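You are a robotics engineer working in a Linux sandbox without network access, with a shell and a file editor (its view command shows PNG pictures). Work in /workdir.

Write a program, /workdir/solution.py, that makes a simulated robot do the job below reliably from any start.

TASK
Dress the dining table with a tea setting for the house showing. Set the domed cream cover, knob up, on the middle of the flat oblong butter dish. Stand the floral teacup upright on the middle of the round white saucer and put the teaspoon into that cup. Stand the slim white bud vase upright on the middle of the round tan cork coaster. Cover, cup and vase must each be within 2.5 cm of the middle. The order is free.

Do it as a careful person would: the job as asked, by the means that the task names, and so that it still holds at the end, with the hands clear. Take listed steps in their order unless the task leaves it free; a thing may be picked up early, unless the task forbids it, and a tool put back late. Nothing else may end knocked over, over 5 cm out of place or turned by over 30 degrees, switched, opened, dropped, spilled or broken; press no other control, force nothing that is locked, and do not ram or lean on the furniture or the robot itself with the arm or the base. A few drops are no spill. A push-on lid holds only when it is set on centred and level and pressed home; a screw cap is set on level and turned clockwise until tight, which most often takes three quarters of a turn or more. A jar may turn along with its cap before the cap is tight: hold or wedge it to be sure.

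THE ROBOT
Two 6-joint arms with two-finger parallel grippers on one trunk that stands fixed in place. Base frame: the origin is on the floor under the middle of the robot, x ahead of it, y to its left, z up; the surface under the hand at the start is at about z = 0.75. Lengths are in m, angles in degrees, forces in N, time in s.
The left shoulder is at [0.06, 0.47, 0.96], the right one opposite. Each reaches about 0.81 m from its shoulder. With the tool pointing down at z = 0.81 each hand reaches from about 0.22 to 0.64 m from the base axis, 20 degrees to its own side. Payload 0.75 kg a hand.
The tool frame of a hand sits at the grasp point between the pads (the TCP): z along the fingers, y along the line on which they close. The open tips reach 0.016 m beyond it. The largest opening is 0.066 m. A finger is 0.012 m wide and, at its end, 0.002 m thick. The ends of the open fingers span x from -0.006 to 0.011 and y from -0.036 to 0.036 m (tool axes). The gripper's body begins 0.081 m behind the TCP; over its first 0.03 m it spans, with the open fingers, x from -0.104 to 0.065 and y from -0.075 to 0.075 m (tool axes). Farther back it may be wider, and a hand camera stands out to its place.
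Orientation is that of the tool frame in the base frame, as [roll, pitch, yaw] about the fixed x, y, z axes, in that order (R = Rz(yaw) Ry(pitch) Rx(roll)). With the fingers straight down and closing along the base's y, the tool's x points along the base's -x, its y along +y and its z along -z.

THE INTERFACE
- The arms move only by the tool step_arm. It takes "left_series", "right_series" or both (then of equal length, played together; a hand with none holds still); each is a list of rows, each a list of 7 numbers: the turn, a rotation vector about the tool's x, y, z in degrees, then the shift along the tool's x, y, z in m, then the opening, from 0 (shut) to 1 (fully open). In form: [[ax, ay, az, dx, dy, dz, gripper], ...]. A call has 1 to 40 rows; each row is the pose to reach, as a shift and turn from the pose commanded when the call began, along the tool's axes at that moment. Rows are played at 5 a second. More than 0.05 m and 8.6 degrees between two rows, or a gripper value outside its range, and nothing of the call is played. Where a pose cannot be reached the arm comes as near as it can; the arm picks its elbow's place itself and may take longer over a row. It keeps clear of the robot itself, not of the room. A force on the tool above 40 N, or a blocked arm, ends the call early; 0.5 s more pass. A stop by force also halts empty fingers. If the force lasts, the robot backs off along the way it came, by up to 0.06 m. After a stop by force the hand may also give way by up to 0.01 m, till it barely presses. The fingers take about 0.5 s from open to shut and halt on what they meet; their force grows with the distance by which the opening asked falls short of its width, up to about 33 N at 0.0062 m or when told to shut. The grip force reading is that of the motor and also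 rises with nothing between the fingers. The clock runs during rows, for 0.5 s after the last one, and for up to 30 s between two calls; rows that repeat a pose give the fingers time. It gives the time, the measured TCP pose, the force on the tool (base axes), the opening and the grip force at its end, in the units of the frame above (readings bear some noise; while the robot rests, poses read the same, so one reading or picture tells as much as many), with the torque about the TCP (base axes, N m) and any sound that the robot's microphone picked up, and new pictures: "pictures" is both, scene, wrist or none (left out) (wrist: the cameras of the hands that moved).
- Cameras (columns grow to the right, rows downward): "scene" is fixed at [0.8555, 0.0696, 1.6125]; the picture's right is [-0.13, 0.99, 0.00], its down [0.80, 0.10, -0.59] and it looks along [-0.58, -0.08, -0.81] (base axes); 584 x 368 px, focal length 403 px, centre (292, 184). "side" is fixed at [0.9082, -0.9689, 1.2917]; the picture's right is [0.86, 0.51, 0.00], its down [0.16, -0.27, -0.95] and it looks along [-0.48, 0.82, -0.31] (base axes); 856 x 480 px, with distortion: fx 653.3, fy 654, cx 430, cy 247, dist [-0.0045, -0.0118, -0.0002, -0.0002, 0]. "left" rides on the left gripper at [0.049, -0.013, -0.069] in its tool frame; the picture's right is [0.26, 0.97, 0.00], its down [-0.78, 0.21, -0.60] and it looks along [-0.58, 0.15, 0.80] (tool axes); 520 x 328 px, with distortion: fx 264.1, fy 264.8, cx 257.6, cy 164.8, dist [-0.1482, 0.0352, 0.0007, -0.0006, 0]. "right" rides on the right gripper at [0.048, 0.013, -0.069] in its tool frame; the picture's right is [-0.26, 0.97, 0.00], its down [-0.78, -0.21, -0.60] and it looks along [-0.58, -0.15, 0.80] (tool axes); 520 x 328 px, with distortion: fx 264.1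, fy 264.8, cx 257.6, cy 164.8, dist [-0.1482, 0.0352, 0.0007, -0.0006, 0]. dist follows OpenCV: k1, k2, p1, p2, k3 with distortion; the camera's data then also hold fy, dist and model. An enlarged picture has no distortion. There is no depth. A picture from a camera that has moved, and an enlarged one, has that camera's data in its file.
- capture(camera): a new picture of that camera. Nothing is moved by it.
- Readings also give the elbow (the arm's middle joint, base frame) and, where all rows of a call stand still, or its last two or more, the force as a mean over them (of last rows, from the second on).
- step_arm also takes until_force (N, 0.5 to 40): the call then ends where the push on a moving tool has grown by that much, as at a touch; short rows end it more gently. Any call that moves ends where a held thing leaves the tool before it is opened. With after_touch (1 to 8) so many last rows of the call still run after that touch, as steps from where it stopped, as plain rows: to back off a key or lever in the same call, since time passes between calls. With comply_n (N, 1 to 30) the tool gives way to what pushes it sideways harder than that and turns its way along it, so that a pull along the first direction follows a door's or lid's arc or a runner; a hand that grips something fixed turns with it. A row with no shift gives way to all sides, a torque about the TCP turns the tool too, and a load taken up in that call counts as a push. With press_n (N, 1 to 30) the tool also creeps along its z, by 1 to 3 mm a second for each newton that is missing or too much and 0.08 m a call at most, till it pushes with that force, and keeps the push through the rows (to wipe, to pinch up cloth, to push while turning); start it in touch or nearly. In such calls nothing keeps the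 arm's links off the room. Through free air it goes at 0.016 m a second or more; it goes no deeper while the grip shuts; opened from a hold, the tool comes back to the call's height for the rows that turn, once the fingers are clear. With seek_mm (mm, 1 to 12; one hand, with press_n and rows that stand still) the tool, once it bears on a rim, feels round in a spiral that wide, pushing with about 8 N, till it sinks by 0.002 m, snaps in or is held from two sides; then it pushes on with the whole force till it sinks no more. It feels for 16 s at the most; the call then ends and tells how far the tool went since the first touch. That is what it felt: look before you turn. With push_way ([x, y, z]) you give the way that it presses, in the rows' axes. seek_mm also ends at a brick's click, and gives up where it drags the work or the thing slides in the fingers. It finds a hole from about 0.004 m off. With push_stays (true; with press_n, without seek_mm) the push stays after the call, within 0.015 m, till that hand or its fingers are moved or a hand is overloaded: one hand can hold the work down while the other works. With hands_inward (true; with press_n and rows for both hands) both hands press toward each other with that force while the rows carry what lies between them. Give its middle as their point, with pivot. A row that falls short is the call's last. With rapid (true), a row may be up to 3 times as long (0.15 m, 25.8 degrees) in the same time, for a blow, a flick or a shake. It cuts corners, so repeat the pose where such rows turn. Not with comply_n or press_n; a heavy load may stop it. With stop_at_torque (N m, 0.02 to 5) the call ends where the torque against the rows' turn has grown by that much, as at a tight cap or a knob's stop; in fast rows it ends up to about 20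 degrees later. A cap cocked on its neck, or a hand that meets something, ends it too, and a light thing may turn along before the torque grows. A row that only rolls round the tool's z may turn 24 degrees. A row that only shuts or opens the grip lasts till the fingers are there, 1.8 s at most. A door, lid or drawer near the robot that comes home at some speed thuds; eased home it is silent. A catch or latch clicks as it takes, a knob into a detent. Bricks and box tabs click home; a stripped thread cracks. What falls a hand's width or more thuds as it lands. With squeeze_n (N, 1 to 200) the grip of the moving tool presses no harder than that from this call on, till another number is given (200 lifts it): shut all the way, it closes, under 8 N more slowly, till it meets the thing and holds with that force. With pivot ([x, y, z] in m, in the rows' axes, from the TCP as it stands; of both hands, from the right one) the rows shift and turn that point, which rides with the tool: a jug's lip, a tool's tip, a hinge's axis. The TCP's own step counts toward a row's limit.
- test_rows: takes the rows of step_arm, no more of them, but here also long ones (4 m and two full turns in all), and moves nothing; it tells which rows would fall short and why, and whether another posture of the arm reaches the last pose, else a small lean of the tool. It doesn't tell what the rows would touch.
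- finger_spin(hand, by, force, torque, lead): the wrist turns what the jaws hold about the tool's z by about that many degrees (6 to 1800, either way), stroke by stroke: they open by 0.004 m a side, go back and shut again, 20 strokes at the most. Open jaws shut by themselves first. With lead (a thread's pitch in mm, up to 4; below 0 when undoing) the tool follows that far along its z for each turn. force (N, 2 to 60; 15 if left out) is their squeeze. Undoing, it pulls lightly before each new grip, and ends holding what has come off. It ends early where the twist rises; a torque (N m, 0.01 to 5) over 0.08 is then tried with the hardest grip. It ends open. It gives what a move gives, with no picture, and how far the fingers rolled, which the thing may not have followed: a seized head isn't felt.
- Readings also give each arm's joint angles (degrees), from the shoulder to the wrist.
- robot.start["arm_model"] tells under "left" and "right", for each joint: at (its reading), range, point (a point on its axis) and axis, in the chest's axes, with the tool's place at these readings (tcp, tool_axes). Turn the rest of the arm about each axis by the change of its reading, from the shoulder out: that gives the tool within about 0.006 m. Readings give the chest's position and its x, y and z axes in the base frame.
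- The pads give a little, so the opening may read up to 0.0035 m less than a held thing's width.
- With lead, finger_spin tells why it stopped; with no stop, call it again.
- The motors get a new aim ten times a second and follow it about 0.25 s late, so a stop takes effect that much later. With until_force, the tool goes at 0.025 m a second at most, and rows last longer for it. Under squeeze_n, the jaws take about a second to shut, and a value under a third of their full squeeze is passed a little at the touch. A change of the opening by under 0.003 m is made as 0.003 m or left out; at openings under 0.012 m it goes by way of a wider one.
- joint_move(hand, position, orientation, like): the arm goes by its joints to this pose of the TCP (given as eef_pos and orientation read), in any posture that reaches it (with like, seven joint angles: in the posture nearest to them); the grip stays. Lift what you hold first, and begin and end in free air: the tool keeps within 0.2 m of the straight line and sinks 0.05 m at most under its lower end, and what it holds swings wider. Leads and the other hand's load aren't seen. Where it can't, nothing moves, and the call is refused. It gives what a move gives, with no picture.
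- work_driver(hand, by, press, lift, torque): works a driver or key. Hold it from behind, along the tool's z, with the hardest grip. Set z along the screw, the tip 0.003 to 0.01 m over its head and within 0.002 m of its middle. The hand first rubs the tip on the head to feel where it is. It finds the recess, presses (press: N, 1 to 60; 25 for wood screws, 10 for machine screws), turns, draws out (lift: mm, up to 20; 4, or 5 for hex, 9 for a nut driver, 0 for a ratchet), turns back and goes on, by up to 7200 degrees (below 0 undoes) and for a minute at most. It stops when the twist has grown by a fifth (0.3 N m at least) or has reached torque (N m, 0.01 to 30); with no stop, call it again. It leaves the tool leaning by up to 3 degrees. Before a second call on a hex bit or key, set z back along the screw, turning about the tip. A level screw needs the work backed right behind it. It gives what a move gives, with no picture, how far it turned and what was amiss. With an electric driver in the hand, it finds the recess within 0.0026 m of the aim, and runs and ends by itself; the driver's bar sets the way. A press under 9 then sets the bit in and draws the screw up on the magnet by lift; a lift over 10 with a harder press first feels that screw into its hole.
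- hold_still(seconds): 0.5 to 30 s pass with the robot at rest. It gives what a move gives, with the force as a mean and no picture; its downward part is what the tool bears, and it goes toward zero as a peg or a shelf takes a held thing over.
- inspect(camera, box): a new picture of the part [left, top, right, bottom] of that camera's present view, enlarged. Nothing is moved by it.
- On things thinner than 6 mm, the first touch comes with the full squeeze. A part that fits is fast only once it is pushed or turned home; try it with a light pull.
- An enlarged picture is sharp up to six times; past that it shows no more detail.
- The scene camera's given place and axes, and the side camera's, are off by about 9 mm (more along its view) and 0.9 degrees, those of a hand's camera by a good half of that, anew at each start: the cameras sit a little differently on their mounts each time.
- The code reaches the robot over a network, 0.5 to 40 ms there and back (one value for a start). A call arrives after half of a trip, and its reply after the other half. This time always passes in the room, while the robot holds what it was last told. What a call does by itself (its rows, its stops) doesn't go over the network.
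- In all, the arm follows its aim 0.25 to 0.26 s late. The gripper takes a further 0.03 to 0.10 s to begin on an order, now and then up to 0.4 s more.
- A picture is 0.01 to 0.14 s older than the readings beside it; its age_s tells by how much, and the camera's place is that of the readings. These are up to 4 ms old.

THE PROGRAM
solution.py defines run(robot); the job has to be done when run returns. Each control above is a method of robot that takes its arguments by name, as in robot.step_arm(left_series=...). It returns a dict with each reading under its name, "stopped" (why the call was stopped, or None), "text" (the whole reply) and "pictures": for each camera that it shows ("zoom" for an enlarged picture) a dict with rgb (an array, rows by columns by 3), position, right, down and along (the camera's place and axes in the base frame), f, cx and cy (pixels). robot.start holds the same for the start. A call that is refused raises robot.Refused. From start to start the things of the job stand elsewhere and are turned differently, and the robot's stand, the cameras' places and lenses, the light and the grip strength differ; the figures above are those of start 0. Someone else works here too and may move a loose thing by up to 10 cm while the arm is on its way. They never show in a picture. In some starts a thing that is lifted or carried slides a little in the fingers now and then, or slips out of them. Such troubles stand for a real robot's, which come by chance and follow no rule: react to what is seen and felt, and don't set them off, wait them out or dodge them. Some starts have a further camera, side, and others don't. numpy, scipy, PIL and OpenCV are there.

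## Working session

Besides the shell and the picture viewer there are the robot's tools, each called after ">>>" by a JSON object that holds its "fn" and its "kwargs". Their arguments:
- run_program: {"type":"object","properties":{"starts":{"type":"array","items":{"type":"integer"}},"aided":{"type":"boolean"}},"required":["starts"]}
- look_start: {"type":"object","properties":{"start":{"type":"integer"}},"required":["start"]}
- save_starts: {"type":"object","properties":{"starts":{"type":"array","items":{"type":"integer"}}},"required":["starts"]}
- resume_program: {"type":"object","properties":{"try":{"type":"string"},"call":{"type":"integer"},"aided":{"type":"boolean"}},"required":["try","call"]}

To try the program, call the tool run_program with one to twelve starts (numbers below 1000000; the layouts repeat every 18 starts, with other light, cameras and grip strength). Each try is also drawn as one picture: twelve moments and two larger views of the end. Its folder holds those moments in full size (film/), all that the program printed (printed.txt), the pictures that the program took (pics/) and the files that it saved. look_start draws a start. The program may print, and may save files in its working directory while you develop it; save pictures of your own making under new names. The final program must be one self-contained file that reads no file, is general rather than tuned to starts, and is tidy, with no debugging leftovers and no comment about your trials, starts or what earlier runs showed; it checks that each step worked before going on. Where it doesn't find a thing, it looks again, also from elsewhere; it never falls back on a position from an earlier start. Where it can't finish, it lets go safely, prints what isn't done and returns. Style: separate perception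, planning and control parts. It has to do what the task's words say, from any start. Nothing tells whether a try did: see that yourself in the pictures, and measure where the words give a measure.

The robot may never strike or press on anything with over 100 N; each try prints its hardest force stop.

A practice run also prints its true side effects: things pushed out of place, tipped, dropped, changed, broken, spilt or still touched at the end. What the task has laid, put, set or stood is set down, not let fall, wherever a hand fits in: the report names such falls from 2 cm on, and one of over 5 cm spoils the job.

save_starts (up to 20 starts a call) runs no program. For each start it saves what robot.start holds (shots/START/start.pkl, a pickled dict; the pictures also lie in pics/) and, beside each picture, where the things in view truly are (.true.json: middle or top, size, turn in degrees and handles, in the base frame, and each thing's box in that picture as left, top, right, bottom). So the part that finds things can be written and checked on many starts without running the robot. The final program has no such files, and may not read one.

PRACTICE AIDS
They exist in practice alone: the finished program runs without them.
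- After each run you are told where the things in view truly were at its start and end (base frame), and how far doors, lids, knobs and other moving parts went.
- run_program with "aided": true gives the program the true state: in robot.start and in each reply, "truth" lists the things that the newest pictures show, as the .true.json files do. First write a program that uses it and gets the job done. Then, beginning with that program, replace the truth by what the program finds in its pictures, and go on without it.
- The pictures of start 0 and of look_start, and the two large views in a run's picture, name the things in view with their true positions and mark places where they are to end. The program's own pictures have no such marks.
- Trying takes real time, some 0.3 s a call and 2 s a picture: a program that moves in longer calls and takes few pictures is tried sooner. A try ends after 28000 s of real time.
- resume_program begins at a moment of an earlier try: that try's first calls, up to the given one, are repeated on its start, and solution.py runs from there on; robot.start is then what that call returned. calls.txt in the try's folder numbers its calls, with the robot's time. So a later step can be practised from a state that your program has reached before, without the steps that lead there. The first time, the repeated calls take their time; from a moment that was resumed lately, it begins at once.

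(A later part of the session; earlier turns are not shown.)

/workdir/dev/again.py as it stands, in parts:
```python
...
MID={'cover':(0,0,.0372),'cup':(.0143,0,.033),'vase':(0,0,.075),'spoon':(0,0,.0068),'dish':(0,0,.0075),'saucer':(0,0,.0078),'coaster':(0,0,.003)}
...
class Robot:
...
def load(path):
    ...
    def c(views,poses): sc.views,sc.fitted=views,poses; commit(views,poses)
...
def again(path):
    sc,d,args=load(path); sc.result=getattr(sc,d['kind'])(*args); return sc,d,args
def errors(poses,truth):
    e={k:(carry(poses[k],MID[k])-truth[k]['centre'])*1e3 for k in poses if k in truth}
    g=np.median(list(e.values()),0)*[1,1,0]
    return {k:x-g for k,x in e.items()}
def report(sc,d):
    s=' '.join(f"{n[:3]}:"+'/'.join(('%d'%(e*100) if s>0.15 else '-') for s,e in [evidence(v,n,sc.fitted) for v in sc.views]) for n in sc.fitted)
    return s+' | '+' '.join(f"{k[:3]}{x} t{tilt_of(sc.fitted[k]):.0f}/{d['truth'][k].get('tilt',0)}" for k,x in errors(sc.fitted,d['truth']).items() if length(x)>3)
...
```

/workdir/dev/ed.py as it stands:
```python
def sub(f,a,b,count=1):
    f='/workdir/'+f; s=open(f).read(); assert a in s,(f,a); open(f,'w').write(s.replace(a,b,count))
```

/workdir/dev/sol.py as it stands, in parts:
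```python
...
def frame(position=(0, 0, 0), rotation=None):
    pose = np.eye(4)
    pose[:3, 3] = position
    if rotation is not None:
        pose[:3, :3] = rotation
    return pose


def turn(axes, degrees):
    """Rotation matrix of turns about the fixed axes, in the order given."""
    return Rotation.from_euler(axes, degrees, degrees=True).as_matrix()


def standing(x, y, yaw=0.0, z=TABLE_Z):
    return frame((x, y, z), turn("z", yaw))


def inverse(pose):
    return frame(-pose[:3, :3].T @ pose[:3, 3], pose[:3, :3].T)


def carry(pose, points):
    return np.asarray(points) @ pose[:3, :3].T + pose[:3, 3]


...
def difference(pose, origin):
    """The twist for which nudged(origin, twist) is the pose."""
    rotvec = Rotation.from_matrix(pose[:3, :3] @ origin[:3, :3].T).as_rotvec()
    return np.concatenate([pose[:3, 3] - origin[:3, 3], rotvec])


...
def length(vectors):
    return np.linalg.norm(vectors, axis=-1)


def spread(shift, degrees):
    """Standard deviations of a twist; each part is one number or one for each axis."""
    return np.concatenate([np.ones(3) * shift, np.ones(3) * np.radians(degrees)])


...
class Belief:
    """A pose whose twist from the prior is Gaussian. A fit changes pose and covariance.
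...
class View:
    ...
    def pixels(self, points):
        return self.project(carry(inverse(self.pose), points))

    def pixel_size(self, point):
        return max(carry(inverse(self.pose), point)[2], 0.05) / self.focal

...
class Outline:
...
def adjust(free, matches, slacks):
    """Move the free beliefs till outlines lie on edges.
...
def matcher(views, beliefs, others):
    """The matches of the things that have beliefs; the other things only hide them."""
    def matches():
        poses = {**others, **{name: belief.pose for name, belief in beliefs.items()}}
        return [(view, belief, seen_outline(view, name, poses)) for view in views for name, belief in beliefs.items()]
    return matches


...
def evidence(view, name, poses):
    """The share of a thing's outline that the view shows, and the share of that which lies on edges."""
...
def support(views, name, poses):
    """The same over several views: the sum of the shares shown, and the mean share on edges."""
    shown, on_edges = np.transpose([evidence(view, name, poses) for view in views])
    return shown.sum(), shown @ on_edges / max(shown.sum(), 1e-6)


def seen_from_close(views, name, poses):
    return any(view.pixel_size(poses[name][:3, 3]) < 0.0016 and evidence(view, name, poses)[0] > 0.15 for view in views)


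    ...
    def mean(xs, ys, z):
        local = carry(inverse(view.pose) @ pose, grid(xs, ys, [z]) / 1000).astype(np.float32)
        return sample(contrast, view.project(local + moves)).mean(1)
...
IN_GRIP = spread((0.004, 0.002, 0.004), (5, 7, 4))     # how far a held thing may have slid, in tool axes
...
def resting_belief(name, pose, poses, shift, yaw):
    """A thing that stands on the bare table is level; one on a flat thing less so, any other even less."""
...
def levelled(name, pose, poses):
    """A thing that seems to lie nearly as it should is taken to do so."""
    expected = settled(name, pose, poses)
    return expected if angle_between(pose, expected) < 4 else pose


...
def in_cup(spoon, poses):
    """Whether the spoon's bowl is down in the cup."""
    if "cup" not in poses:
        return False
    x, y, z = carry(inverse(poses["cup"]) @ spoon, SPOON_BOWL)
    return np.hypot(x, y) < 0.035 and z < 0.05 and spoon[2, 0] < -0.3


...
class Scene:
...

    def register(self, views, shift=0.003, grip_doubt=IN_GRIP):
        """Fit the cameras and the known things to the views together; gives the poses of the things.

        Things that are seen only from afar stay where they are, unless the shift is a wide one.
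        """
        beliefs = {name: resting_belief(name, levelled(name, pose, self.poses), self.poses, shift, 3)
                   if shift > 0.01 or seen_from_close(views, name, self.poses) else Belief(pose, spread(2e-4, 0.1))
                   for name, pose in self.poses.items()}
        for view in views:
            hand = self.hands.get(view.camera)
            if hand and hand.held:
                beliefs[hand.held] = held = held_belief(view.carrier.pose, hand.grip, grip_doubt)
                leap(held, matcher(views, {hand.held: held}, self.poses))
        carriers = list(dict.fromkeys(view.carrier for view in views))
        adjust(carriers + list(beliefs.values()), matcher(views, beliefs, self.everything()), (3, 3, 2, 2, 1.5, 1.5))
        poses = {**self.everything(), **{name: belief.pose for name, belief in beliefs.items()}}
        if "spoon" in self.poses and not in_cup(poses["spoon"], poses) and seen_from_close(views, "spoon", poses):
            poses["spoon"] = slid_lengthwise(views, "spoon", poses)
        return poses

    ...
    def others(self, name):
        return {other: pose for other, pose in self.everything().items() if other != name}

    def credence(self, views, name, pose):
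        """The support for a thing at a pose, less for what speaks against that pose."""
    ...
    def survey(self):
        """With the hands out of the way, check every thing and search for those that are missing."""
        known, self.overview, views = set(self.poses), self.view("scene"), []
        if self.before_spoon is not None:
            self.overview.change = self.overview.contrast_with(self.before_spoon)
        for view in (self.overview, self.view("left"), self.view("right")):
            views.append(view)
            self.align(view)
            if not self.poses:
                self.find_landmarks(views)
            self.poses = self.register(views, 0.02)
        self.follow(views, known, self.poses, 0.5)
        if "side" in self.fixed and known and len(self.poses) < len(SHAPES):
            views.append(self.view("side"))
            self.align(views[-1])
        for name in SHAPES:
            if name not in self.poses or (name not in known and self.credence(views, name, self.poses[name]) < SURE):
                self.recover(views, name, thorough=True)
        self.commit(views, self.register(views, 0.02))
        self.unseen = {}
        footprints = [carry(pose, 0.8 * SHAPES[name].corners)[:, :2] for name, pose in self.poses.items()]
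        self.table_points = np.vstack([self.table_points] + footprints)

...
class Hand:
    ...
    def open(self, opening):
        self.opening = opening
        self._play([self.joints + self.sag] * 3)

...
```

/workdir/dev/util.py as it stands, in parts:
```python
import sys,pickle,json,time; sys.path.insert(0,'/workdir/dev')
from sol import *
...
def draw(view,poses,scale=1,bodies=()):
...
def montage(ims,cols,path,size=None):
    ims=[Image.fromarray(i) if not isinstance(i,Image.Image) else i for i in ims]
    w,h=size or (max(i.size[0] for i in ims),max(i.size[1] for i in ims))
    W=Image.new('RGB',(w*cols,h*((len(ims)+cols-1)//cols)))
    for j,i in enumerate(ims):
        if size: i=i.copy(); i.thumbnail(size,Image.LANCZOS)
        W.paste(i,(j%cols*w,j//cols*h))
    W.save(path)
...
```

```bash
cd /workdir && cat dev/again.py dev/x_debug.py dev/x_drop.py dev/ed.py; ls runs/026_start155 | head -80; cat runs/026_start155/printed.txt | tail -30
```

```text
"""Replay a recorded look or survey with the present code."""
from util import *
import sol,glob,re,os
np.set_printoptions(suppress=True,precision=1,linewidth=220)
MID={'cover':(0,0,.0372),'cup':(.0143,0,.033),'vase':(0,0,.075),'spoon':(0,0,.0068),'dish':(0,0,.0075),'saucer':(0,0,.0078),'coaster':(0,0,.003)}
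def unpack(p): return {**p,'rgb':cv2.imdecode(p['png'],1)}
class Robot:
    def __init__(s,d,start): s.calls,s.start,s.made=d['calls'],start,0
    def capture(s,camera):
        for k,kw,p in s.calls:
            if k=='capture' and kw['camera']==camera: return {'pictures':{camera:unpack(p)}}
        raise KeyError(camera)
    def inspect(s,camera,box):
        box=np.array(box,float); zs=[(abs(np.array(kw['box'])-box).max(),p) for k,kw,p in s.calls if k=='inspect']
        best=min(zs,key=lambda z:z[0],default=None)
        if best and best[0]<0.25*(box[3]-box[1]): return {'pictures':{'zoom':unpack(best[1])}}
        s.made+=1
        try: p=s.capture(camera)['pictures'][camera]
        except KeyError: return {'pictures':{'zoom':unpack(best[1])}}
        k=p['rgb'].shape[0]/(box[3]-box[1]); l,t,r,b=box.astype(int)
        return {'pictures':{'zoom':{**p,'rgb':cv2.resize(p['rgb'][t:b,l:r],None,fx=k,fy=k,interpolation=cv2.INTER_CUBIC),'f':p['f']*k,'cx':(p['cx']-l)*k,'cy':(p['cy']-t)*k}}}
def load(path):
    d=pickle.load(open(path,'rb')); st=pickle.loads(d['state']); r=Robot(d,st.pop('start'))
    hands={}
    for side,v in st.pop('hands').items():
        h=hands[side]=Hand.__new__(Hand); h.__dict__.update(v); h.robot,h.arm=r,Arm(r.start,side)
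    r.start['pictures']={k:{**p,'rgb':np.zeros(p['rgb'],np.uint8)} for k,p in st.pop('lenses').items()}
    sc=Scene(r,hands)
    for k,(pose,prior,doubt) in st.pop('fixed').items(): sc.fixed[k]=Belief(prior,doubt); sc.fixed[k].pose=pose
    o,b=st.pop('overview'),st.pop('before_spoon'); sc.__dict__.update(st)
    if b is not None: sc.before_spoon=cv2.imdecode(b,1).astype(np.float32)
    if o:
        sc.overview=View(unpack(o[0]),Belief(o[1])); sc.overview.camera='scene'
        if o[2]: sc.overview.change=sc.overview.contrast_with(sc.before_spoon)
    commit=sc.commit
    def c(views,poses): sc.views,sc.fitted=views,poses; commit(views,poses)
    sc.commit=c
    args=[hands[d['args'][0]]]+d['args'][1:] if d['args'] else []
    return sc,d,args
def again(path):
    sc,d,args=load(path); sc.result=getattr(sc,d['kind'])(*args); return sc,d,args
def errors(poses,truth):
    e={k:(carry(poses[k],MID[k])-truth[k]['centre'])*1e3 for k in poses if k in truth}
    g=np.median(list(e.values()),0)*[1,1,0]
    return {k:x-g for k,x in e.items()}
def report(sc,d):
    s=' '.join(f"{n[:3]}:"+'/'.join(('%d'%(e*100) if s>0.15 else '-') for s,e in [evidence(v,n,sc.fitted) for v in sc.views]) for n in sc.fitted)
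    return s+' | '+' '.join(f"{k[:3]}{x} t{tilt_of(sc.fitted[k]):.0f}/{d['truth'][k].get('tilt',0)}" for k,x in errors(sc.fitted,d['truth']).items() if length(x)>3)
if __name__=='__main__':
    for p in sys.argv[1:]:
        t=time.process_time(); sc,d,args=again(p); print(p,d['kind'],d['args'][:2],'was',d['result'],'now',sc.result,report(sc,d),f'{time.process_time()-t:.1f}s')
    montage([draw(v,sc.fitted) for v in sc.views],2,'/tmp/again.png')
# ---------------------------------------------------------------- debug wrappers (dev only)
import time as _time, pickle as _pickle, traceback as _tb
_NAMES={'butter dish lid':'cover','floral teacup':'cup','teaspoon':'spoon','bud vase':'vase','coaster':'coaster','gold-rimmed saucer':'saucer','butter dish':'dish'}
_log=open('log.txt','w'); _S={'n':0,'truth':{},'t':0,'calls':0}
np.set_printoptions(suppress=True,precision=1,linewidth=220)
def _p(*a): print(f"[{_S['calls']} {_S['t']:.0f}s]",*a,file=_log,flush=True)
_print=print
class _Robot:
    def __init__(s,r): s._r=r; s.start=r.start; s.Refused=r.Refused; s._take(r.start)
    def _take(s,rep):
        _S['t']=rep.get('time',_S['t'])
        for o in rep.get('truth') or []:
            if o['name'] in _NAMES and 'centre' in o: 
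                k=_NAMES[o['name']]; old=_S['truth'].get(k); _S['truth'][k]=o
                if old and k not in _S.get('busy',()) and length(np.subtract(old['centre'],o['centre']))>0.004: _p('MOVED',k,old['centre'],'->',o['centre'],'yaw',old.get('yaw'),o.get('yaw'),'tilt',o.get('tilt'))
        if rep.get('stopped'): _p('STOPPED',rep['stopped'],'|',rep['text'][:300].replace('\n',' '))
        for l in rep.get('text','').split('\n'):
            if any(w in l.lower() for w in ('sound','heard','thud','short')): _p('TEXT',l[:200])
    def __getattr__(s,k):
        f=getattr(s._r,k)
        def g(**kw):
            rep=f(**kw); _S['calls']+=1; s._take(rep)
            if _S.get('rec') is not None and k in ('capture','inspect'): _S['rec'].append((k,kw,_pack(list(rep['pictures'].values())[0])))
            return rep
        return g
def _draw(view,poses):
    im=np.ascontiguousarray((255*(np.clip(view.image,0,255)/255)**0.8).astype(np.uint8))
    for name in poses:
        o=seen_outline(view,name,poses,90)
        for p in view.pixels(carry(poses[name],o.points)):
            x,y=np.round(p).astype(int)
            if 0<=x<im.shape[1] and 0<=y<im.shape[0]: im[y:y+2,x:x+2]=(255,0,0)
    return cv2.resize(im,(600,368))
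_MID={'cover':(0,0,.0372),'cup':(.0143,0,.033),'vase':(0,0,.075),'spoon':(0,0,.0068),'dish':(0,0,.0075),'saucer':(0,0,.0078),'coaster':(0,0,.003)}
_commit=Scene.commit
def _c(self,views,poses):
    before={s:h.pose for s,h in self.hands.items()}; grips={s:h.grip for s,h in self.hands.items()}
    _commit(self,views,poses); _S['n']+=1; n=_S['n']
    cv2.imwrite(f'look{n:02d}.jpg',np.hstack([_draw(v,poses) for v in views[:3]])[...,::-1])
    _S['busy']=[h.held for h in self.hands.values()]
    _p(f'LOOK {n}',' '.join(f"{name[:3]}:"+'/'.join(('%d'%(e*100) if s>0.15 else '-') for s,e in [evidence(v,name,poses) for v in views]) for name in poses))
    for v in views:
        if v.camera in self.hands:
            h=self.hands[v.camera]; sc=[1e3,1e3,1e3,57,57,57]
            _p('   ',v.camera,'corr',difference(h.pose,before[v.camera])*sc,f'w {h.width*1e3:.1f}',*(['grip',difference(h.grip,grips[v.camera])[3:]*57,(carry(h.grip,_MID[h.held])-carry(grips[v.camera],_MID[h.held]))*1e3,f'tilt {tilt_of(poses[h.held]):.1f}'] if h.held else []))
    if _S['truth']:
        e={k:(carry(poses[k],_MID[k])-_S['truth'][k]['centre'])*1e3 for k in poses if k in _S['truth']}
        g=np.median(list(e.values()),0)*[1,1,0]
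        _p('    err',g,' '.join(f"{k[:3]}{x-g}"+(f"t{_S['truth'][k].get('tilt')}" if _S['truth'][k].get('tilt') else '') for k,x in e.items() if length(x-g)>3 or _S['truth'][k].get('tilt')))
Scene.commit=_c
def _wrap(f,show):
    def g(*a,**k):
        t=_time.process_time()
        try: r=f(*a,**k)
        except Setback as e: _p('SETBACK in',f.__name__,e); raise
        if f.__name__!='check_hold': _p(f.__name__,show(r,*a),f'cpu {_time.process_time()-t:.1f}')
        return r
    return g
Scene.find=_wrap(Scene.find,lambda r,s,v,n,sp,*a:f'{n} spots {len(sp)} -> {None if r[0] is None else np.round(r[0][:3,3]*1e3)} {r[1]:.2f}')
_show=lambda r,s,n,*a:f'{n if isinstance(n,str) else n.held} '+('none' if not r else f'{r[0].side} goal {np.round(r[2][:3,3]*1e3)} tilt {180-tilt_of(r[2]@r[1]):.0f} q {np.degrees(r[0].joints_for(r[2]@r[1])[0]).round()}')
Planner.plan=_wrap(Planner.plan,_show); Planner.aside=_wrap(Planner.aside,_show)
Planner.safest_path=_wrap(Planner.safest_path,lambda r,s,h,g:'heights '+' '.join('%d'%round((lowest(h.held,T@h.grip)-TABLE_Z)*100) for T in r))
Hand.reach=_wrap(Hand.reach,lambda r,h,T,*a:f'miss {difference(T,h.pose)*[1e3,1e3,1e3,57,57,57]}')
Hand.shut=_wrap(Hand.shut,lambda r,h:f'width {h.width*1e3:.1f} z {h.pose[2,3]*1e3:.1f} tips {room_below(h.pose,h.width,{})*1e3:.1f} sag {np.degrees(h.sag)}')
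Hand.open=_wrap(Hand.open,lambda r,h,o:f'width {h.width*1e3:.1f} z {h.pose[2,3]*1e3:.1f}')
for _n in ('pick_up','deliver','set_down','bring','put_back','check_hold'): globals()[_n]=_wrap(globals()[_n],lambda r,*a:'ok')
def _pack(p): return {**{k:v for k,v in p.items() if k!='rgb'},'png':cv2.imencode('.png',np.ascontiguousarray(p['rgb']))[1]}
_vinit=View.__init__
def _vi(self,picture,*a): _vinit(self,picture,*a); self.picture=picture
View.__init__=_vi
def _state(sc):
    d={k:v for k,v in sc.__dict__.items() if k not in ('robot','hands','fixed','lenses','overview','before_spoon')}
    d['fixed']={k:(b.pose,b.prior,b.doubt) for k,b in sc.fixed.items()}
    d['lenses']={k:{**p,'rgb':p['rgb'].shape} for k,p in sc.lenses.items()}
    d['hands']={s:{k:v for k,v in h.__dict__.items() if k not in ('robot','arm')} for s,h in sc.hands.items()}
    d['start']={k:v for k,v in sc.robot.start.items() if k in ('arm_model','chest position','chest axes')}
    o=sc.overview
    d['overview']=None if o is None else (_pack(o.picture),o.carrier.pose,o.change is not None)
    d['before_spoon']=None if sc.before_spoon is None else cv2.imencode('.png',np.clip(sc.before_spoon+0.5,0,255).astype(np.uint8))[1]
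    return _pickle.dumps(d)
def _record(f):
    def g(self,*a):
        st=_state(self); _S['rec']=[]
        r=f(self,*a)
        _pickle.dump(dict(kind=f.__name__,args=[x.side if isinstance(x,Hand) else x for x in a],state=st,calls=_S['rec'],truth=dict(_S['truth']),result=r),open(f"state{_S['n']:02d}.pkl",'wb')); _S['rec']=None
        return r
    return g
Scene.look=_record(Scene.look); Scene.survey=_record(Scene.survey)
_run=run
def run(robot):
    try: _run(_Robot(robot))
    except Exception: _p(_tb.format_exc()); raise
    _print('end:',' '.join(f"{k} {apart(frame(_S['truth'][k]['centre'])@frame(rotation=turn('z',_S['truth'][k]['yaw']))@frame(np.negative(_MID[k])),frame(_S['truth'][b]['centre']))*1e3:.0f}" for k,b in BASES.items() if k in _S['truth'] and b in _S['truth']))
    _print('looks',_S['n'],'cpu',round(_time.process_time()))
# ---------------------------------------------------------------- own drops, to practise recovery (dev only)
_DROPS={'spoon':2,'vase':0,'cup':1,'cover':1}; _D={'left':None}; ROUNDS=26
_picked=Scene.picked_up
def _pu(self,hand,name):
    _picked(self,hand,name)
    if 'rng' not in _D: _D['rng']=np.random.default_rng(int(abs(hand.pose[0,3])*1e7))
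    _D['left']=int(_D['rng'].integers(9,24)) if _DROPS[name] else None
Scene.picked_up=_pu
_play0=Hand._play
def _pl(self,aims,**o):
    if not self.held or o or _D['left'] is None: return _play0(self,aims,**o)
    if _D['left']>=len(aims): _D['left']-=len(aims); return _play0(self,aims,**o)
    k=max(1,_D['left']); _D['left']=None; _DROPS[self.held]-=1
    if self.held=='vase':
        _play0(self,aims[:k]); held,self.held=self.held,None; T=self.pose@self.grip; a=_D['rng'].uniform(0,6.3)
        G=nudged(T,[0,0,0,0.5*np.cos(a),0.5*np.sin(a),0]); G=shifted(G,(TABLE_Z+0.004-lowest('vase',G))*UP)
        self.go(line(self.pose,G@inverse(self.grip)),0.5); self.held=held; aims=[self.joints+self.sag]*3; k=1
    aims=list(aims[:k+2]); tools=[self.arm.tool(a) for a in aims]; tools+=[tools[-1]]*2; steps=[inverse(self.command)@t for t in tools]
    rows=[[*Rotation.from_matrix(s[:3,:3]).as_rotvec(degrees=True),*s[:3,3],(0.0 if i<k else OPENINGS[self.held]/FULL_OPENING)] for i,s in enumerate(steps)]
    reply=self.robot.step_arm(**{self.side+'_series':np.array(rows[-40:]).tolist()}); self._read(reply); self.command=tools[-1]
    _S['busy']=[]; _p('DROPPED',self.held,'from',round(lowest(self.held,self.pose@self.grip)-TABLE_Z,3),(self.pose@self.grip)[:3,3]*1e3)
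    raise Setback('own drop of the '+self.held)
Hand._play=_pl
def _sh(self):
    if self.held and _D['left'] is None and self.width>OPENINGS[self.held]-0.004: self.width=0.0; self.opening=OPENINGS[self.held]; return
    _shut0(self)
_shut0=Hand.shut; Hand.shut=_sh
def sub(f,a,b,count=1):
    f='/workdir/'+f; s=open(f).read(); assert a in s,(f,a); open(f,'w').write(s.replace(a,b,count))
calls.txt
film
film.png
log.txt
look01.jpg
look02.jpg
look03.jpg
look04.jpg
look05.jpg
look06.jpg
look07.jpg
look08.jpg
look09.jpg
look10.jpg
look11.jpg
look12.jpg
look13.jpg
look14.jpg
look15.jpg
look16.jpg
look17.jpg
look18.jpg
look19.jpg
look20.jpg
look21.jpg
look22.jpg
look23.jpg
look24.jpg
look25.jpg
look26.jpg
look27.jpg
look28.jpg
look29.jpg
look30.jpg
look31.jpg
look32.jpg
look33.jpg
look34.jpg
look35.jpg
look36.jpg
look37.jpg
look38.jpg
look39.jpg
look40.jpg
look41.jpg
look42.jpg
look43.jpg
pics
printed.txt
solution.py
state01.pkl
state02.pkl
state03.pkl
state04.pkl
state05.pkl
state06.pkl
state07.pkl
state08.pkl
state09.pkl
state10.pkl
state11.pkl
state12.pkl
state13.pkl
state14.pkl
state15.pkl
state16.pkl
state17.pkl
state18.pkl
state19.pkl
state20.pkl
state21.pkl
state22.pkl
state23.pkl
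state24.pkl
state25.pkl
state26.pkl
state27.pkl
state28.pkl
state29.pkl
state30.pkl
the right arm did not finish a move: stopped in row 10 (right hand): the held thing left the tool; the commanded pose is now the measured one
the spoon has slipped from the fingers
the right arm did not finish a move: stopped in row 11 (right hand): the held thing left the tool; the commanded pose is now the measured one
the spoon has slipped from the fingers
the table has changed on the way to the spoon
done: set the cover on the butter dish
done: stand the cup on the saucer
NOT done: put the spoon into the cup
done: stand the vase on the coaster
end: cover 2 cup 2 spoon 86 vase 1
looks 43 cpu 212
```

```bash
cd /workdir && grep -n "LOOK 2[5-9]\|LOOK 3\|LOOK 4\|err \|plan \|SETBACK\|STOPPED\|aside" runs/026_start155/log.txt | sed -n '40,200p' | cut -c1-230 | tail -62
```

```text
234:[191 356s] plan spoon right goal [ 375. -125.  750.] tilt 29 q [ 54.  36.  76. -36.  53.  73.] cpu 1.7
236:[197 378s] LOOK 38 dis:95/- sau:98/- coa:89/- cov:86/- cup:80/92 spo:59/- vas:85/-
238:[197 378s]     err [8.4 6.6 0. ] spo[1.4 1.7 0.1]t13
239:[197 378s] SETBACK in pick_up the table has changed on the way to the spoon
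241:[204 386s] LOOK 39 dis:96/97/98 sau:98/98/93 coa:87/86/97 cov:86/91/94 cup:80/81/76 spo:58/47/55 vas:83/71/84
244:[204 386s]     err [7.9 6.3 0. ] spo[-12.   10.7   0.5]t13
245:[204 386s] plan spoon none cpu 0.2
246:[204 386s] plan spoon none cpu 0.2
247:[204 386s] plan spoon none cpu 0.2
248:[204 386s] plan spoon none cpu 0.2
249:[204 386s] plan spoon none cpu 1.3
250:[204 386s] plan spoon none cpu 1.2
252:[210 403s] LOOK 40 dis:96/98/98 sau:97/90/93 coa:89/-/98 cov:88/76/80 cup:81/74/81 spo:54/62/73 vas:85/-/94
255:[210 403s]     err [ 8.4  6.7 -0. ] spo[-9.1  5.  -0.7]t13
256:[210 403s] plan spoon none cpu 0.2
257:[210 403s] plan spoon none cpu 0.2
258:[210 403s] plan spoon none cpu 0.2
259:[210 403s] plan spoon none cpu 0.2
260:[210 403s] plan spoon none cpu 1.2
261:[210 403s] plan spoon none cpu 1.1
262:[210 403s] aside cup left goal [500. 200. 750.] tilt 10 q [-39.  30.  50.   8.  76. -26.] cpu 1.5
263:[210 403s] plan spoon none cpu 0.7
264:[210 403s] aside cup left goal [500. 200. 750.] tilt 10 q [-39.  30.  50.   8.  76. -26.] cpu 1.7
265:[210 403s] plan spoon none cpu 0.7
266:[210 403s] aside cup left goal [500. 200. 750.] tilt 10 q [-39.  30.  50.   8.  76. -26.] cpu 2.1
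267:[210 403s] plan spoon none cpu 0.7
268:[210 403s] aside cup left goal [500. 200. 750.] tilt 10 q [-39.  30.  50.   8.  76. -26.] cpu 2.3
269:[210 403s] plan spoon none cpu 0.7
271:[216 434s] LOOK 41 dis:95/91/97 sau:98/96/96 coa:88/83/97 cov:85/94/90 cup:78/70/75 spo:60/48/- vas:84/71/83
274:[216 434s]     err [9.1 6.9 0. ] spo[-11.8   9.9   0. ]t13
275:[216 434s] plan spoon none cpu 0.2
276:[216 434s] plan spoon none cpu 0.2
277:[216 434s] plan spoon none cpu 0.2
278:[216 434s] plan spoon none cpu 0.2
279:[216 434s] plan spoon none cpu 1.2
280:[216 434s] plan spoon none cpu 1.1
281:[216 434s] aside cup left goal [500. 200. 750.] tilt 10 q [-39.  30.  50.   7.  75. -26.] cpu 1.5
282:[216 434s] plan spoon none cpu 0.7
283:[216 434s] aside cup left goal [500. 200. 750.] tilt 10 q [-39.  30.  50.   7.  75. -26.] cpu 1.6
284:[216 434s] plan spoon none cpu 0.7
285:[216 434s] aside cup left goal [500. 200. 750.] tilt 10 q [-39.  30.  50.   7.  75. -26.] cpu 2.1
286:[216 434s] plan spoon none cpu 0.7
287:[216 434s] aside cup left goal [500. 200. 750.] tilt 10 q [-39.  30.  50.   7.  75. -26.] cpu 2.3
288:[216 434s] plan spoon none cpu 0.7
290:[222 461s] LOOK 42 dis:96/-/- sau:97/98/98 coa:89/-/97 cov:88/-/93 cup:77/78/61 spo:64/-/73 vas:85/-/88
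293:[222 461s]     err [ 7.9  6.9 -0. ] spo[ 0.  -0.1 -0.1]t13
294:[222 461s] plan spoon none cpu 0.2
295:[222 461s] plan spoon none cpu 0.2
296:[222 461s] plan spoon none cpu 0.2
297:[222 461s] plan spoon none cpu 0.2
298:[222 461s] plan spoon none cpu 1.4
299:[222 461s] plan spoon none cpu 1.3
300:[222 461s] aside cup left goal [475. 150. 750.] tilt 10 q [-45.  31.  52.   8.  74. -17.] cpu 1.8
301:[222 461s] plan spoon none cpu 0.9
302:[222 461s] aside cup left goal [475. 150. 750.] tilt 10 q [-45.  31.  52.   8.  74. -17.] cpu 1.9
303:[222 461s] plan spoon none cpu 0.9
304:[222 461s] aside cup left goal [475. 150. 750.] tilt 10 q [-45.  31.  52.   8.  74. -17.] cpu 2.4
305:[222 461s] plan spoon none cpu 0.8
306:[222 461s] aside cup left goal [475. 150. 750.] tilt 10 q [-45.  31.  52.   8.  74. -17.] cpu 2.4
307:[222 461s] plan spoon none cpu 0.8
309:[229 492s] LOOK 43 dis:96/97/98 sau:98/97/95 coa:87/87/96 cov:67/80/79 cup:79/83/75 spo:59/42/55 vas:85/76/85
312:[229 492s]     err [ 8.5  7.8 -0. ] cov[-0.   5.8 -0.4] spo[-11.9  11.    0.3]t13
```

View /workdir/runs/026_start155/look35.jpg

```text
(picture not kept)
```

```bash
cd /workdir && cp -r src /tmp/src_v7 && cat dev/util.py | head -40 && cat > /tmp/t155.py <<'E'
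import sys; sys.path.insert(0,'/workdir/dev')
from again import *
for n in (27,35,36,39,42):
    sc,d,args=again(f'/workdir/runs/026_start155/state{n}.pkl')
    print(n,d['kind'],report(sc,d)); print(d['truth']['spoon'],d['truth']['saucer']['centre'])
    if 'spoon' in sc.poses: print(np.round(carry(inverse(sc.poses['spoon']),sc.poses['saucer'][:3,3])*1e3), Rotation.from_matrix(sc.poses['spoon'][:3,:3]).as_euler('xyz',degrees=True))
E
export OMP_NUM_THREADS=1; python3 /tmp/t155.py
```

```text
import sys,pickle,json,time; sys.path.insert(0,'/workdir/dev')
from sol import *
from PIL import Image
NAMES={'butter dish lid':'cover','floral teacup':'cup','teaspoon':'spoon','bud vase':'vase','coaster':'coaster','gold-rimmed saucer':'saucer','butter dish':'dish'}
def truth_poses(tr):
    out={}
    for o in tr:
        if 'centre' in o and o['name'] in NAMES:
            n=NAMES[o['name']]; T=standing(*o['centre'][:2],o['yaw'],o['foot_top_z'][0])
            if n=='cup': T=T@frame((-0.0143,0,0))
            out[n]=T
    return out
def layout(s):
    out={}
    for c in('scene','side'): out.update(truth_poses(json.load(open(f'/workdir/shots/{s%18}/pics/000_{c}.true.json'))['things']))
    return out
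def shot(s): return pickle.load(open(f'/workdir/shots/{s}/start.pkl','rb'))
def draw(view,poses,scale=1,bodies=()):
    im=cv2.resize(np.clip(view.image,0,255).astype(np.uint8),None,fx=scale,fy=scale,interpolation=cv2.INTER_CUBIC)
    for solid,T in bodies:
        q=view.pixels(carry(T,solid.corners)); cv2.polylines(im,[cv2.convexHull(np.clip((q+0.5)*scale,-5000,5000).astype(np.int32))],True,(0,255,0))
    for name in poses:
        o=seen_outline(view,name,poses,150)
        for p in view.pixels(carry(poses[name],o.points)):
            x,y=np.round((p+0.5)*scale-0.5).astype(int)
            if 0<=x<im.shape[1] and 0<=y<im.shape[0]: im[y:y+2,x:x+2]=(255,0,0)
    return im
def montage(ims,cols,path,size=None):
    ims=[Image.fromarray(i) if not isinstance(i,Image.Image) else i for i in ims]
    w,h=size or (max(i.size[0] for i in ims),max(i.size[1] for i in ims))
    W=Image.new('RGB',(w*cols,h*((len(ims)+cols-1)//cols)))
    for j,i in enumerate(ims):
        if size: i=i.copy(); i.thumbnail(size,Image.LANCZOS)
        W.paste(i,(j%cols*w,j//cols*h))
    W.save(path)
FIRM=spread(1e-5,1e-3); LOOSE_ON_TABLE=spread((0.02,0.02,1e-4),(0.01,0.01,20))
def fit(views,beliefs,slacks,others={},cams=()): adjust(list(beliefs.values())+list(cams),matcher(views,beliefs,others),slacks)
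def load_look(path):
    d=pickle.load(open(path,'rb')); views=[]
    for v in d['views']:
27 survey dis:95/96/97/89 sau:97/98/93/92 vas:87/80/91/78 coa:91/90/97/81 cov:84/90/93/83 cup:80/77/74/82 spo:58/59/64/60 | 
{'name': 'teaspoon', 'centre': [0.322, -0.054, 0.757], 'size': [0.14, 0.029, 0.014], 'yaw': -32.0, 'tilt': 13, 'foot_top_z': [0.747, 0.768], 'handles': [[0.305, -0.044, 0.757]]} [0.338, 0.027, 0.759]
[-23.  79.  -0.] [ -0.4   0.1 -27.7]
35 survey dis:96/96/98 sau:97/99/94 coa:83/82/93 cov:87/92/92 cup:80/74/77 spo:61/42/59 vas:86/71/83 | spo[-10.2  10.4   0.4] t1/13
{'name': 'teaspoon', 'centre': [0.322, -0.054, 0.757], 'size': [0.14, 0.029, 0.014], 'yaw': -32.0, 'tilt': 13, 'foot_top_z': [0.747, 0.768], 'handles': [[0.305, -0.044, 0.757]]} [0.338, 0.027, 0.759]
[-7. 74. -1.] [  0.3  -1.  -25.8]
36 survey dis:96/96/97 sau:98/88/94 coa:88/-/98 cov:88/75/84 cup:82/74/81 spo:63/65/68 vas:86/-/95 | 
{'name': 'teaspoon', 'centre': [0.322, -0.054, 0.757], 'size': [0.14, 0.029, 0.014], 'yaw': -32.0, 'tilt': 13, 'foot_top_z': [0.747, 0.768], 'handles': [[0.305, -0.044, 0.757]]} [0.338, 0.027, 0.759]
[-19.  77.   0.] [  0.3   0.3 -25.5]
39 survey dis:96/97/98 sau:98/98/93 coa:87/86/97 cov:86/91/94 cup:80/81/76 spo:58/47/55 vas:83/71/84 | spo[-12.   10.7   0.5] t1/13
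{'name': 'teaspoon', 'centre': [0.322, -0.054, 0.757], 'size': [0.14, 0.029, 0.014], 'yaw': -32.0, 'tilt': 13, 'foot_top_z': [0.747, 0.768], 'handles': [[0.305, -0.044, 0.757]]} [0.338, 0.027, 0.759]
[-3. 75. -1.] [  0.1  -0.8 -24.5]
42 survey dis:96/-/- sau:97/98/98 coa:89/-/97 cov:88/-/93 cup:77/78/61 spo:64/-/73 vas:85/-/88 | 
{'name': 'teaspoon', 'centre': [0.322, -0.054, 0.757], 'size': [0.14, 0.029, 0.014], 'yaw': -32.0, 'tilt': 13, 'foot_top_z': [0.747, 0.768], 'handles': [[0.305, -0.044, 0.757]]} [0.338, 0.027, 0.759]
[-26.  78.   1.] [ -0.6  -0.4 -29.7]
```

```bash
cd /workdir && cat > /tmp/t155.py <<'E'
import sys; sys.path.insert(0,'/workdir/dev')
from again import *
ims=[]
for n in (27,35,36,37,38,39,42):
    sc,d,args=again(f'/workdir/runs/026_start155/state{n}.pkl')
    tr=d['truth']; others=sc.others('spoon')
    g=np.median([carry(others[k],MID[k])-tr[k]['centre'] for k in others],0)*[1,1,0]
    T=standing(*(np.array(tr['spoon']['centre'])+g)[:2],tr['spoon']['yaw'])
    print(n,d['kind'],[v.camera for v in sc.views],'now',np.round([evidence(v,'spoon',sc.fitted) for v in sc.views],2).tolist())
    for roll in (-15,0,15):
        P=T@frame((0,0,0.005),turn('x',roll))@frame((0,0,-0.005))
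        b=Belief(P,spread((0.003,0.003,1e-4),(0.01,0.01,4)))
        adjust([b],matcher(sc.views,{'spoon':b},others),(2,2,1.5,1.5))
        poses={**others,'spoon':b.pose}
        print('   roll',roll,np.round(difference(b.pose,P)*[1e3,1e3,1e3,57,57,57],1),round(support(sc.views,'spoon',poses)[1],2),np.round([evidence(v,'spoon',poses)[1] for v in sc.views],2))
    if n in(35,38,42):
      for v in sc.views[-2:]:
        k=int(np.clip(v.pixel_size(T[:3,3])/0.0004,1,7)); im=draw(v,{'spoon':T},k); c=(v.pixels(T[None,:3,3])[0]*k).astype(int)
        ims.append(Image.fromarray(im).crop((c[0]-220,c[1]-160,c[0]+220,c[1]+160)))
montage(ims,3,'/tmp/a.png')
E
export OMP_NUM_THREADS=1; python3 /tmp/t155.py
```

```text
27 survey ['scene', 'left', 'right', 'side'] now [[0.43, 0.58], [0.31, 0.6], [1.0, 0.64], [0.82, 0.61]]
   roll -15 [-0.7 -0.8 -0.   0.   0.   2.3] 0.67 [0.7 0.6 0.7 0.6]
   roll 0 [-0.4 -0.  -0.  -0.  -0.   2.4] 0.62 [0.6 0.6 0.7 0.6]
   roll 15 [-0.5  1.9  0.   0.   0.   2.7] 0.58 [0.6 0.6 0.6 0.6]
35 survey ['scene', 'left', 'right'] now [[0.31, 0.61], [0.38, 0.43], [1.0, 0.6]]
   roll -15 [-0.7  0.  -0.  -0.  -0.   1.8] 0.7 [0.8 0.6 0.7]
   roll 0 [-0.7 -0.3 -0.  -0.  -0.   1.9] 0.65 [0.6 0.6 0.7]
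   roll 15 [-0.1  1.8 -0.  -0.  -0.   4. ] 0.65 [0.6 0.5 0.7]
36 survey ['scene', 'left', 'right'] now [[0.42, 0.64], [0.64, 0.65], [0.84, 0.68]]
   roll -15 [-0.6 -0.7  0.   0.   0.   1.3] 0.77 [0.7 0.7 0.9]
   roll 0 [-0.7  0.   0.  -0.   0.   2.6] 0.69 [0.6 0.7 0.8]
   roll 15 [-0.3  0.3  0.  -0.   0.   3.6] 0.63 [0.5 0.6 0.7]
37 survey ['scene', 'left', 'right'] now [[0.31, 0.59], [0.16, 0.5], [0.0, 0.0]]
   roll -15 [-0.2  0.4 -0.   0.   0.  -0.4] 0.74 [0.7 0.7 0.8]
   roll 0 [-0.1 -0.1 -0.   0.   0.  -0.2] 0.6 [0.6 0.5 0.8]
   roll 15 [ 0.3  0.5 -0.   0.   0.  -0.7] 0.41 [0.4 0.2 0.8]
38 look ['scene', 'right'] now [[0.46, 0.6], [0.08, 0.91]]
   roll -15 [ 0.  -0.5 -0.  -0.  -0.   1.5] 0.81 [0.8 0.9]
   roll 0 [ 0.5 -1.4 -0.  -0.  -0.   1.9] 0.68 [0.7 0. ]
   roll 15 [ 1.   0.4 -0.   0.   0.   4. ] 0.65 [0.6 0.9]
39 survey ['scene', 'left', 'right'] now [[0.31, 0.59], [0.4, 0.48], [1.0, 0.55]]
   roll -15 [-0.6 -0.3 -0.  -0.  -0.   2. ] 0.69 [0.7 0.5 0.7]
   roll 0 [-0.4 -0.6 -0.  -0.  -0.   2.7] 0.65 [0.6 0.4 0.7]
   roll 15 [-0.3  2.2 -0.  -0.  -0.   3.8] 0.6 [0.6 0.4 0.7]
42 survey ['scene', 'left', 'right'] now [[0.42, 0.65], [0.0, 0.0], [1.0, 0.73]]
   roll -15 [-0.3 -0.9 -0.  -0.   0.   1.6] 0.81 [0.7 0.  0.8]
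   roll 0 [-0.3  0.   0.  -0.  -0.   2.3] 0.7 [0.6 0.  0.7]
   roll 15 [ 0.5  1.2 -0.  -0.  -0.   4.3] 0.7 [0.6 0.  0.8]
```

View /tmp/a.png

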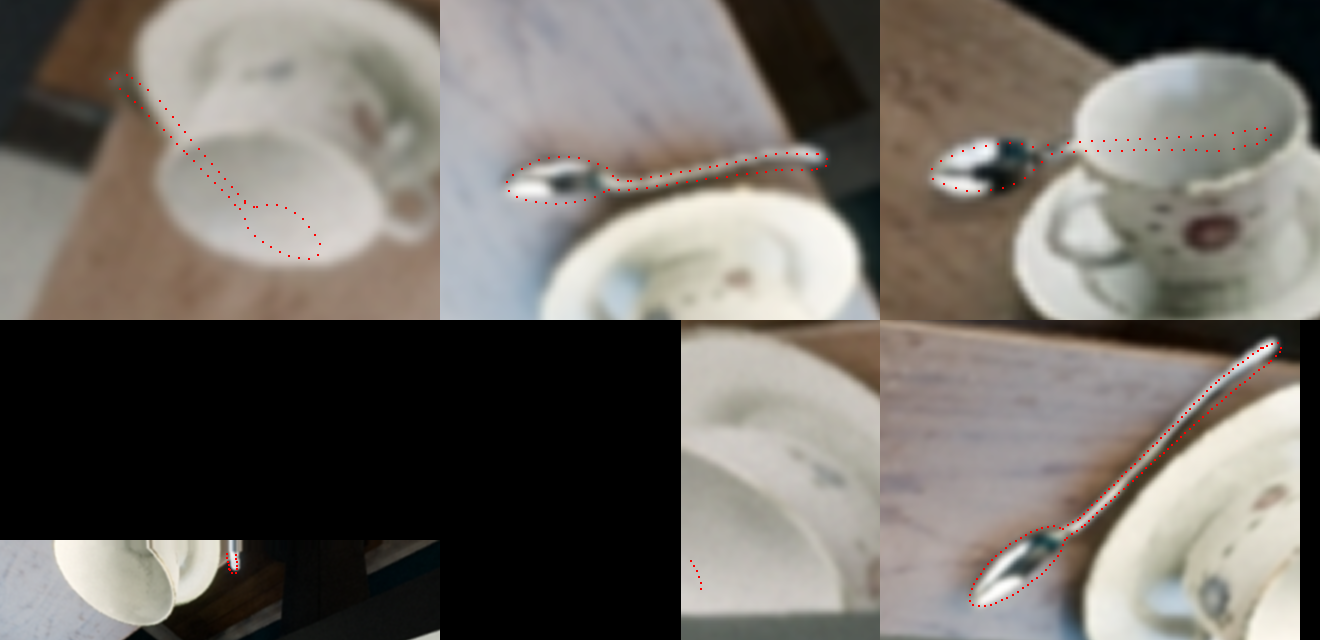

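```bash
cd /workdir && cat > /tmp/t155.py <<'E'
import sys; sys.path.insert(0,'/workdir/dev')
from again import *
def err(poses,tr):
    e=errors(poses,tr); return e.get('spoon')
for n in (35,39,41):
    sc,d,args=load(f'/workdir/runs/026_start155/state{n}.pkl'); tr=d['truth']
    print(n,'before',err(sc.poses,tr))
    reg,find=sc.register,sc.find
    def r(views,*a,**k):
        p=reg(views,*a,**k); print('  register',len(views),err(p,tr),round(support(views,'spoon',p)[1],2) if 'spoon' in p else None); return p
    def f(views,name,*a,**k):
        p,c=find(views,name,*a,**k)
        print('  find',name,None if p is None else err({**sc.poses,name:p},tr),round(c,2),'cur cred',name in sc.poses and round(sc.credence(views,name,sc.poses[name]),2)); return p,c
    sc.register,sc.find=r,f
    sc.survey()
E
export OMP_NUM_THREADS=1; python3 /tmp/t155.py
```

```text
35 before [0.2 0.1 0.3]
  register 1 [0.9 5.1 0.2] 0.57
  register 2 [-2.9  7.5  0.2] 0.47
  register 3 [-5.8  9.5  0.2] 0.53
  find spoon [4.8 0.7 6.9] 0.67 cur cred 0.63
  register 3 [-10.2  10.4   0.4] 0.56
39 before [1.4 1.7 0.1]
  register 1 [-5.8  9.   0.2] 0.55
  register 2 [-10.8  10.8   0.2] 0.52
  register 3 [-11.6  10.8   0.4] 0.54
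  find spoon [3.7 1.8 6.9] 0.69 cur cred 0.65
  register 3 [-12.   10.7   0.5] 0.54
41 before [-9.1  5.  -0.7]
  register 1 [-11.3   9.3   0.2] 0.61
  register 2 [-10.6   9.8   0.2] 0.57
  register 3 [-12.    9.5   0. ] 0.57
  find spoon [66.2 31.   6.7] 0.51 cur cred 0.5
  register 3 [-11.8   9.9   0. ] 0.56
```

```bash
cd /workdir && cat dev/t_looks.py; ls runs | tr '\n' ' '; ls runs/02[56]*/state*.pkl | wc -l
```

```text
"""t_looks.py tag kind runs... : replay recorded looks; kind = held | free | survey"""
from again import *
from multiprocessing import Pool
def one(p):
    try:
        sc,d,args=load(p); kind='survey' if not args else 'held' if args[0].held else 'free'
        if kind!=KIND or (os.environ.get('ONLY') and args and args[1]!=os.environ['ONLY']): return None
        t=time.process_time(); r=getattr(sc,d['kind'])(*args); e=errors(sc.fitted,d['truth']); n=args[1] if args else None
        tilt={k:tilt_of(sc.fitted[k])-d['truth'][k].get('tilt',0) for k in e}
        return dict(p=p[5:-4].replace('/state',':'),n=n,r=r,e=e,tilt=tilt,t=time.process_time()-t,missing=[k for k in SHAPES if k not in sc.fitted],rep=report(sc,d))
    except Exception as x:
        import traceback; return dict(p=p,n='ERR',rep=traceback.format_exc()[-300:])
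if __name__=='__main__':
    tag,KIND=sys.argv[1:3]; files=sorted(f for r in sys.argv[3:] for f in glob.glob(f'runs/{r}*/state*.pkl'))
    with Pool(2) as pool: R=[r for r in pool.map(one,files,4) if r]
    pickle.dump(R,open(f'/tmp/looks_{KIND}_{tag}.pkl','wb'))
    for r in R:
        if r['n']=='ERR': print(r['p'],r['rep'])
    R=[r for r in R if r['n']!='ERR']
    for n in ([os.environ['ONLY']] if os.environ.get('ONLY') else BASES if KIND!='survey' else SHAPES):
        S=[r for r in R if (r['n']==n or KIND=='survey') and n in r['e']]; E=np.array([length(r['e'][n]) for r in S]); T=np.abs([r['tilt'][n] for r in S])
        print(n,len(S),'err med/90/max',np.percentile(E,(50,90,100)),'>6:',(E>6).sum(),'tilt',np.percentile(T,(50,90,100)),'false',sum(not r['r'] for r in S),f"cpu {np.mean([r['t'] for r in S]):.1f}",[f"{S[i]['p'][2:].replace('_start','/')}={E[i]:.0f}" for i in np.argsort(-E)[:6] if E[i]>6])
    if KIND=='survey': print('missing',[(r['p'],r['missing']) for r in R if r['missing']])
    else: print('false:',[r['p'][2:].replace('_start','/') for r in R if not r['r']])
010_start7 011_start13 011_start14 011_start15 011_start16 011_start17 011_start25 011_start27 011_start28 012_start0 012_start1 012_start2 012_start4 013_start10 013_start11 013_start3 013_start5 014_start11 014_start13 014_start16 014_start27 014_start28 014_start29 014_start30 014_start31 015_start13 015_start15 015_start31 016_start31 017_start31 017_start33 017_start35 017_start43 017_start45 017_start47 018_start48 018_start49 018_start50 018_start51 018_start52 018_start53 018_start55 018_start56 018_start57 018_start58 018_start59 018_start61 021_start104 021_start114 021_start117 021_start121 021_start124 021_start132 021_start48 021_start50 022_start10 022_start12 022_start15 022_start3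 022_start6 022_start8 023_start15 024_start15 025_start0 025_start13 025_start16 025_start2 025_start33 025_start5 025_start7 025_start9 026_start144 026_start145 026_start148 026_start149 026_start150 026_start151 026_start152 026_start154 026_start155 026_start159 026_start160 026_start161 939
```

```bash
cd /workdir && export OMP_NUM_THREADS=1 && time timeout 570 python3 dev/t_looks.py base survey 025 026
```

```text
real	9m30.016s
user	0m0.394s
sys	0m0.045s
```

```bash
cd /workdir && pkill -f t_looks; export OMP_NUM_THREADS=1 && cat > dev/t_spoon_survey.py <<'E'
"""surveys that begin with a known lying spoon"""
from again import *
from multiprocessing import Pool
def one(p):
    d=pickle.load(open(p,'rb'))
    if d['kind']!='survey': return None
    st=pickle.loads(d['state'])
    if 'spoon' not in st['poses'] or in_cup(st['poses']['spoon'],st['poses']): return None
    sc,d,args=load(p); b=errors(sc.poses,d['truth']).get('spoon'); t=time.process_time(); sc.survey(); e=errors(sc.fitted,d['truth'])
    return dict(p=p[5:-4].replace('/state',':').replace('_start','/'),b=b,e=e.get('spoon'),t=time.process_time()-t,tilt=d['truth']['spoon'].get('tilt',0))
if __name__=='__main__':
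    files=sorted(f for r in sys.argv[2:] for f in glob.glob(f'runs/{r}*/state*.pkl'))
    with Pool(2) as pool: R=[r for r in pool.map(one,files,4) if r]
    pickle.dump(R,open(f'/tmp/ss_{sys.argv[1]}.pkl','wb'))
    print('missing',[r['p'] for r in R if r['e'] is None]); R=[r for r in R if r['e'] is not None]
    E=np.array([length(r['e']) for r in R]); B=np.array([length(r['b']) for r in R])
    print(len(R),'before',np.percentile(B,(50,90,100)),'after',np.percentile(E,(50,90,100)),'>6:',(E>6).sum(),'cpu',np.mean([r['t'] for r in R]),[f"{R[i]['p']}={B[i]:.0f}->{E[i]:.0f}" for i in np.argsort(-E)[:12] if E[i]>4])
E
time timeout 570 python3 dev/t_spoon_survey.py base 025 026
```

```text
missing []
82 before [ 1.   3.7 16.5] after [ 1.1  3.8 16.3] >6: 6 cpu 4.680665339487804 ['026/155:43=0->16', '026/155:39=2->16', '026/155:37=2->16', '026/155:41=10->15', '026/155:35=0->15', '026/155:40=16->10', '025/5:35=1->4']
real	3m18.260s
user	6m23.344s
sys	0m2.468s
```

```bash
cd /workdir && export OMP_NUM_THREADS=1 && python3 - <<'E'
import sys; sys.path.insert(0,'dev')
from ed import sub
sub('src/25_scene.py','''        Things that are seen only from afar stay where they are, unless the shift is a wide one.
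        """
        beliefs = {name: resting_belief(name, levelled(name, pose, self.poses), self.poses, shift, 3)
                   if shift > 0.01 or seen_from_close(views, name, self.poses) else Belief(pose, spread(2e-4, 0.1))
                   for name, pose in self.poses.items()}
''','''        Things that are seen only from afar stay where they are, unless the fit is a wide one. A lying
        spoon is never fitted widely, since the edges of a dish beside it would draw it away.
        """
        beliefs = {}
        for name, pose in self.poses.items():
            loose = wide and (name != "spoon" or in_cup(pose, self.poses))
            if loose or seen_from_close(views, name, self.poses):
                shift = 0.02 if loose else 0.003
                beliefs[name] = resting_belief(name, levelled(name, pose, self.poses), self.poses, shift, 3)
            else:
                beliefs[name] = Belief(pose, spread(2e-4, 0.1))
''')
sub('src/25_scene.py','def register(self, views, shift=0.003, grip_doubt=IN_GRIP):','def register(self, views, wide=False, grip_doubt=IN_GRIP):')
sub('src/25_scene.py','self.register(views, 0.02)','self.register(views, wide=True)',10)
E
grep -n "register(" src/*.py dev/*.py | grep -v "dev/sol.py"; python3 dev/build.py x_debug; time timeout 570 python3 dev/t_spoon_survey.py new 025 026
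```

```text
src/25_scene.py:181:    def register(self, views, wide=False, grip_doubt=IN_GRIP):
src/25_scene.py:210:        return self.register(views)
src/25_scene.py:340:            poses = self.register(views, grip_doubt=3 * IN_GRIP)
src/25_scene.py:342:                poses = self.register(views)
src/25_scene.py:361:            self.poses = self.register(views, wide=True)
src/25_scene.py:369:        self.commit(views, self.register(views, wide=True))
src/25_scene.py:380:            self.poses = self.register(views, wide=True)multiprocessing.pool.RemoteTraceback: 
"""
Traceback (most recent call last):
  File "/workdir/dev/t_spoon_survey.py", line 9, in one
    sc,d,args=load(p); b=errors(sc.poses,d['truth']).get('spoon'); t=time.process_time(); sc.survey(); e=errors(sc.fitted,d['truth'])
                                                                                          ~~~~~~~~~^^
  File "/workdir/dev/sol.py", line 1080, in survey
    views.append(self.view("side"))
                 ~~~~~~~~~^^^^^^^^
  File "/workdir/dev/sol.py", line 842, in view
    view = View(self._picture(camera, point, radius), self.fixed[camera])
                ~~~~~~~~~~~~~^^^^^^^^^^^^^^^^^^^^^^^
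  File "/workdir/dev/sol.py", line 856, in _picture
    return self.robot.capture(camera=camera)["pictures"][camera]
           ~~~~~~~~~~~~~~~~~~^^^^^^^^^^^^^^^
  File "/workdir/dev/again.py", line 12, in capture
    raise KeyError(camera)
KeyError: 'side'
"""

The above exception was the direct cause of the following exception:

Traceback (most recent call last):
  File "/workdir/dev/t_spoon_survey.py", line 13, in <module>
    with Pool(2) as pool: R=[r for r in pool.map(one,files,4) if r]
                                        ~~~~~~~~^^^^^^^^^^^^^
KeyError: 'side'

real	3m23.871s
user	6m36.892s
sys	0m2.015s
```

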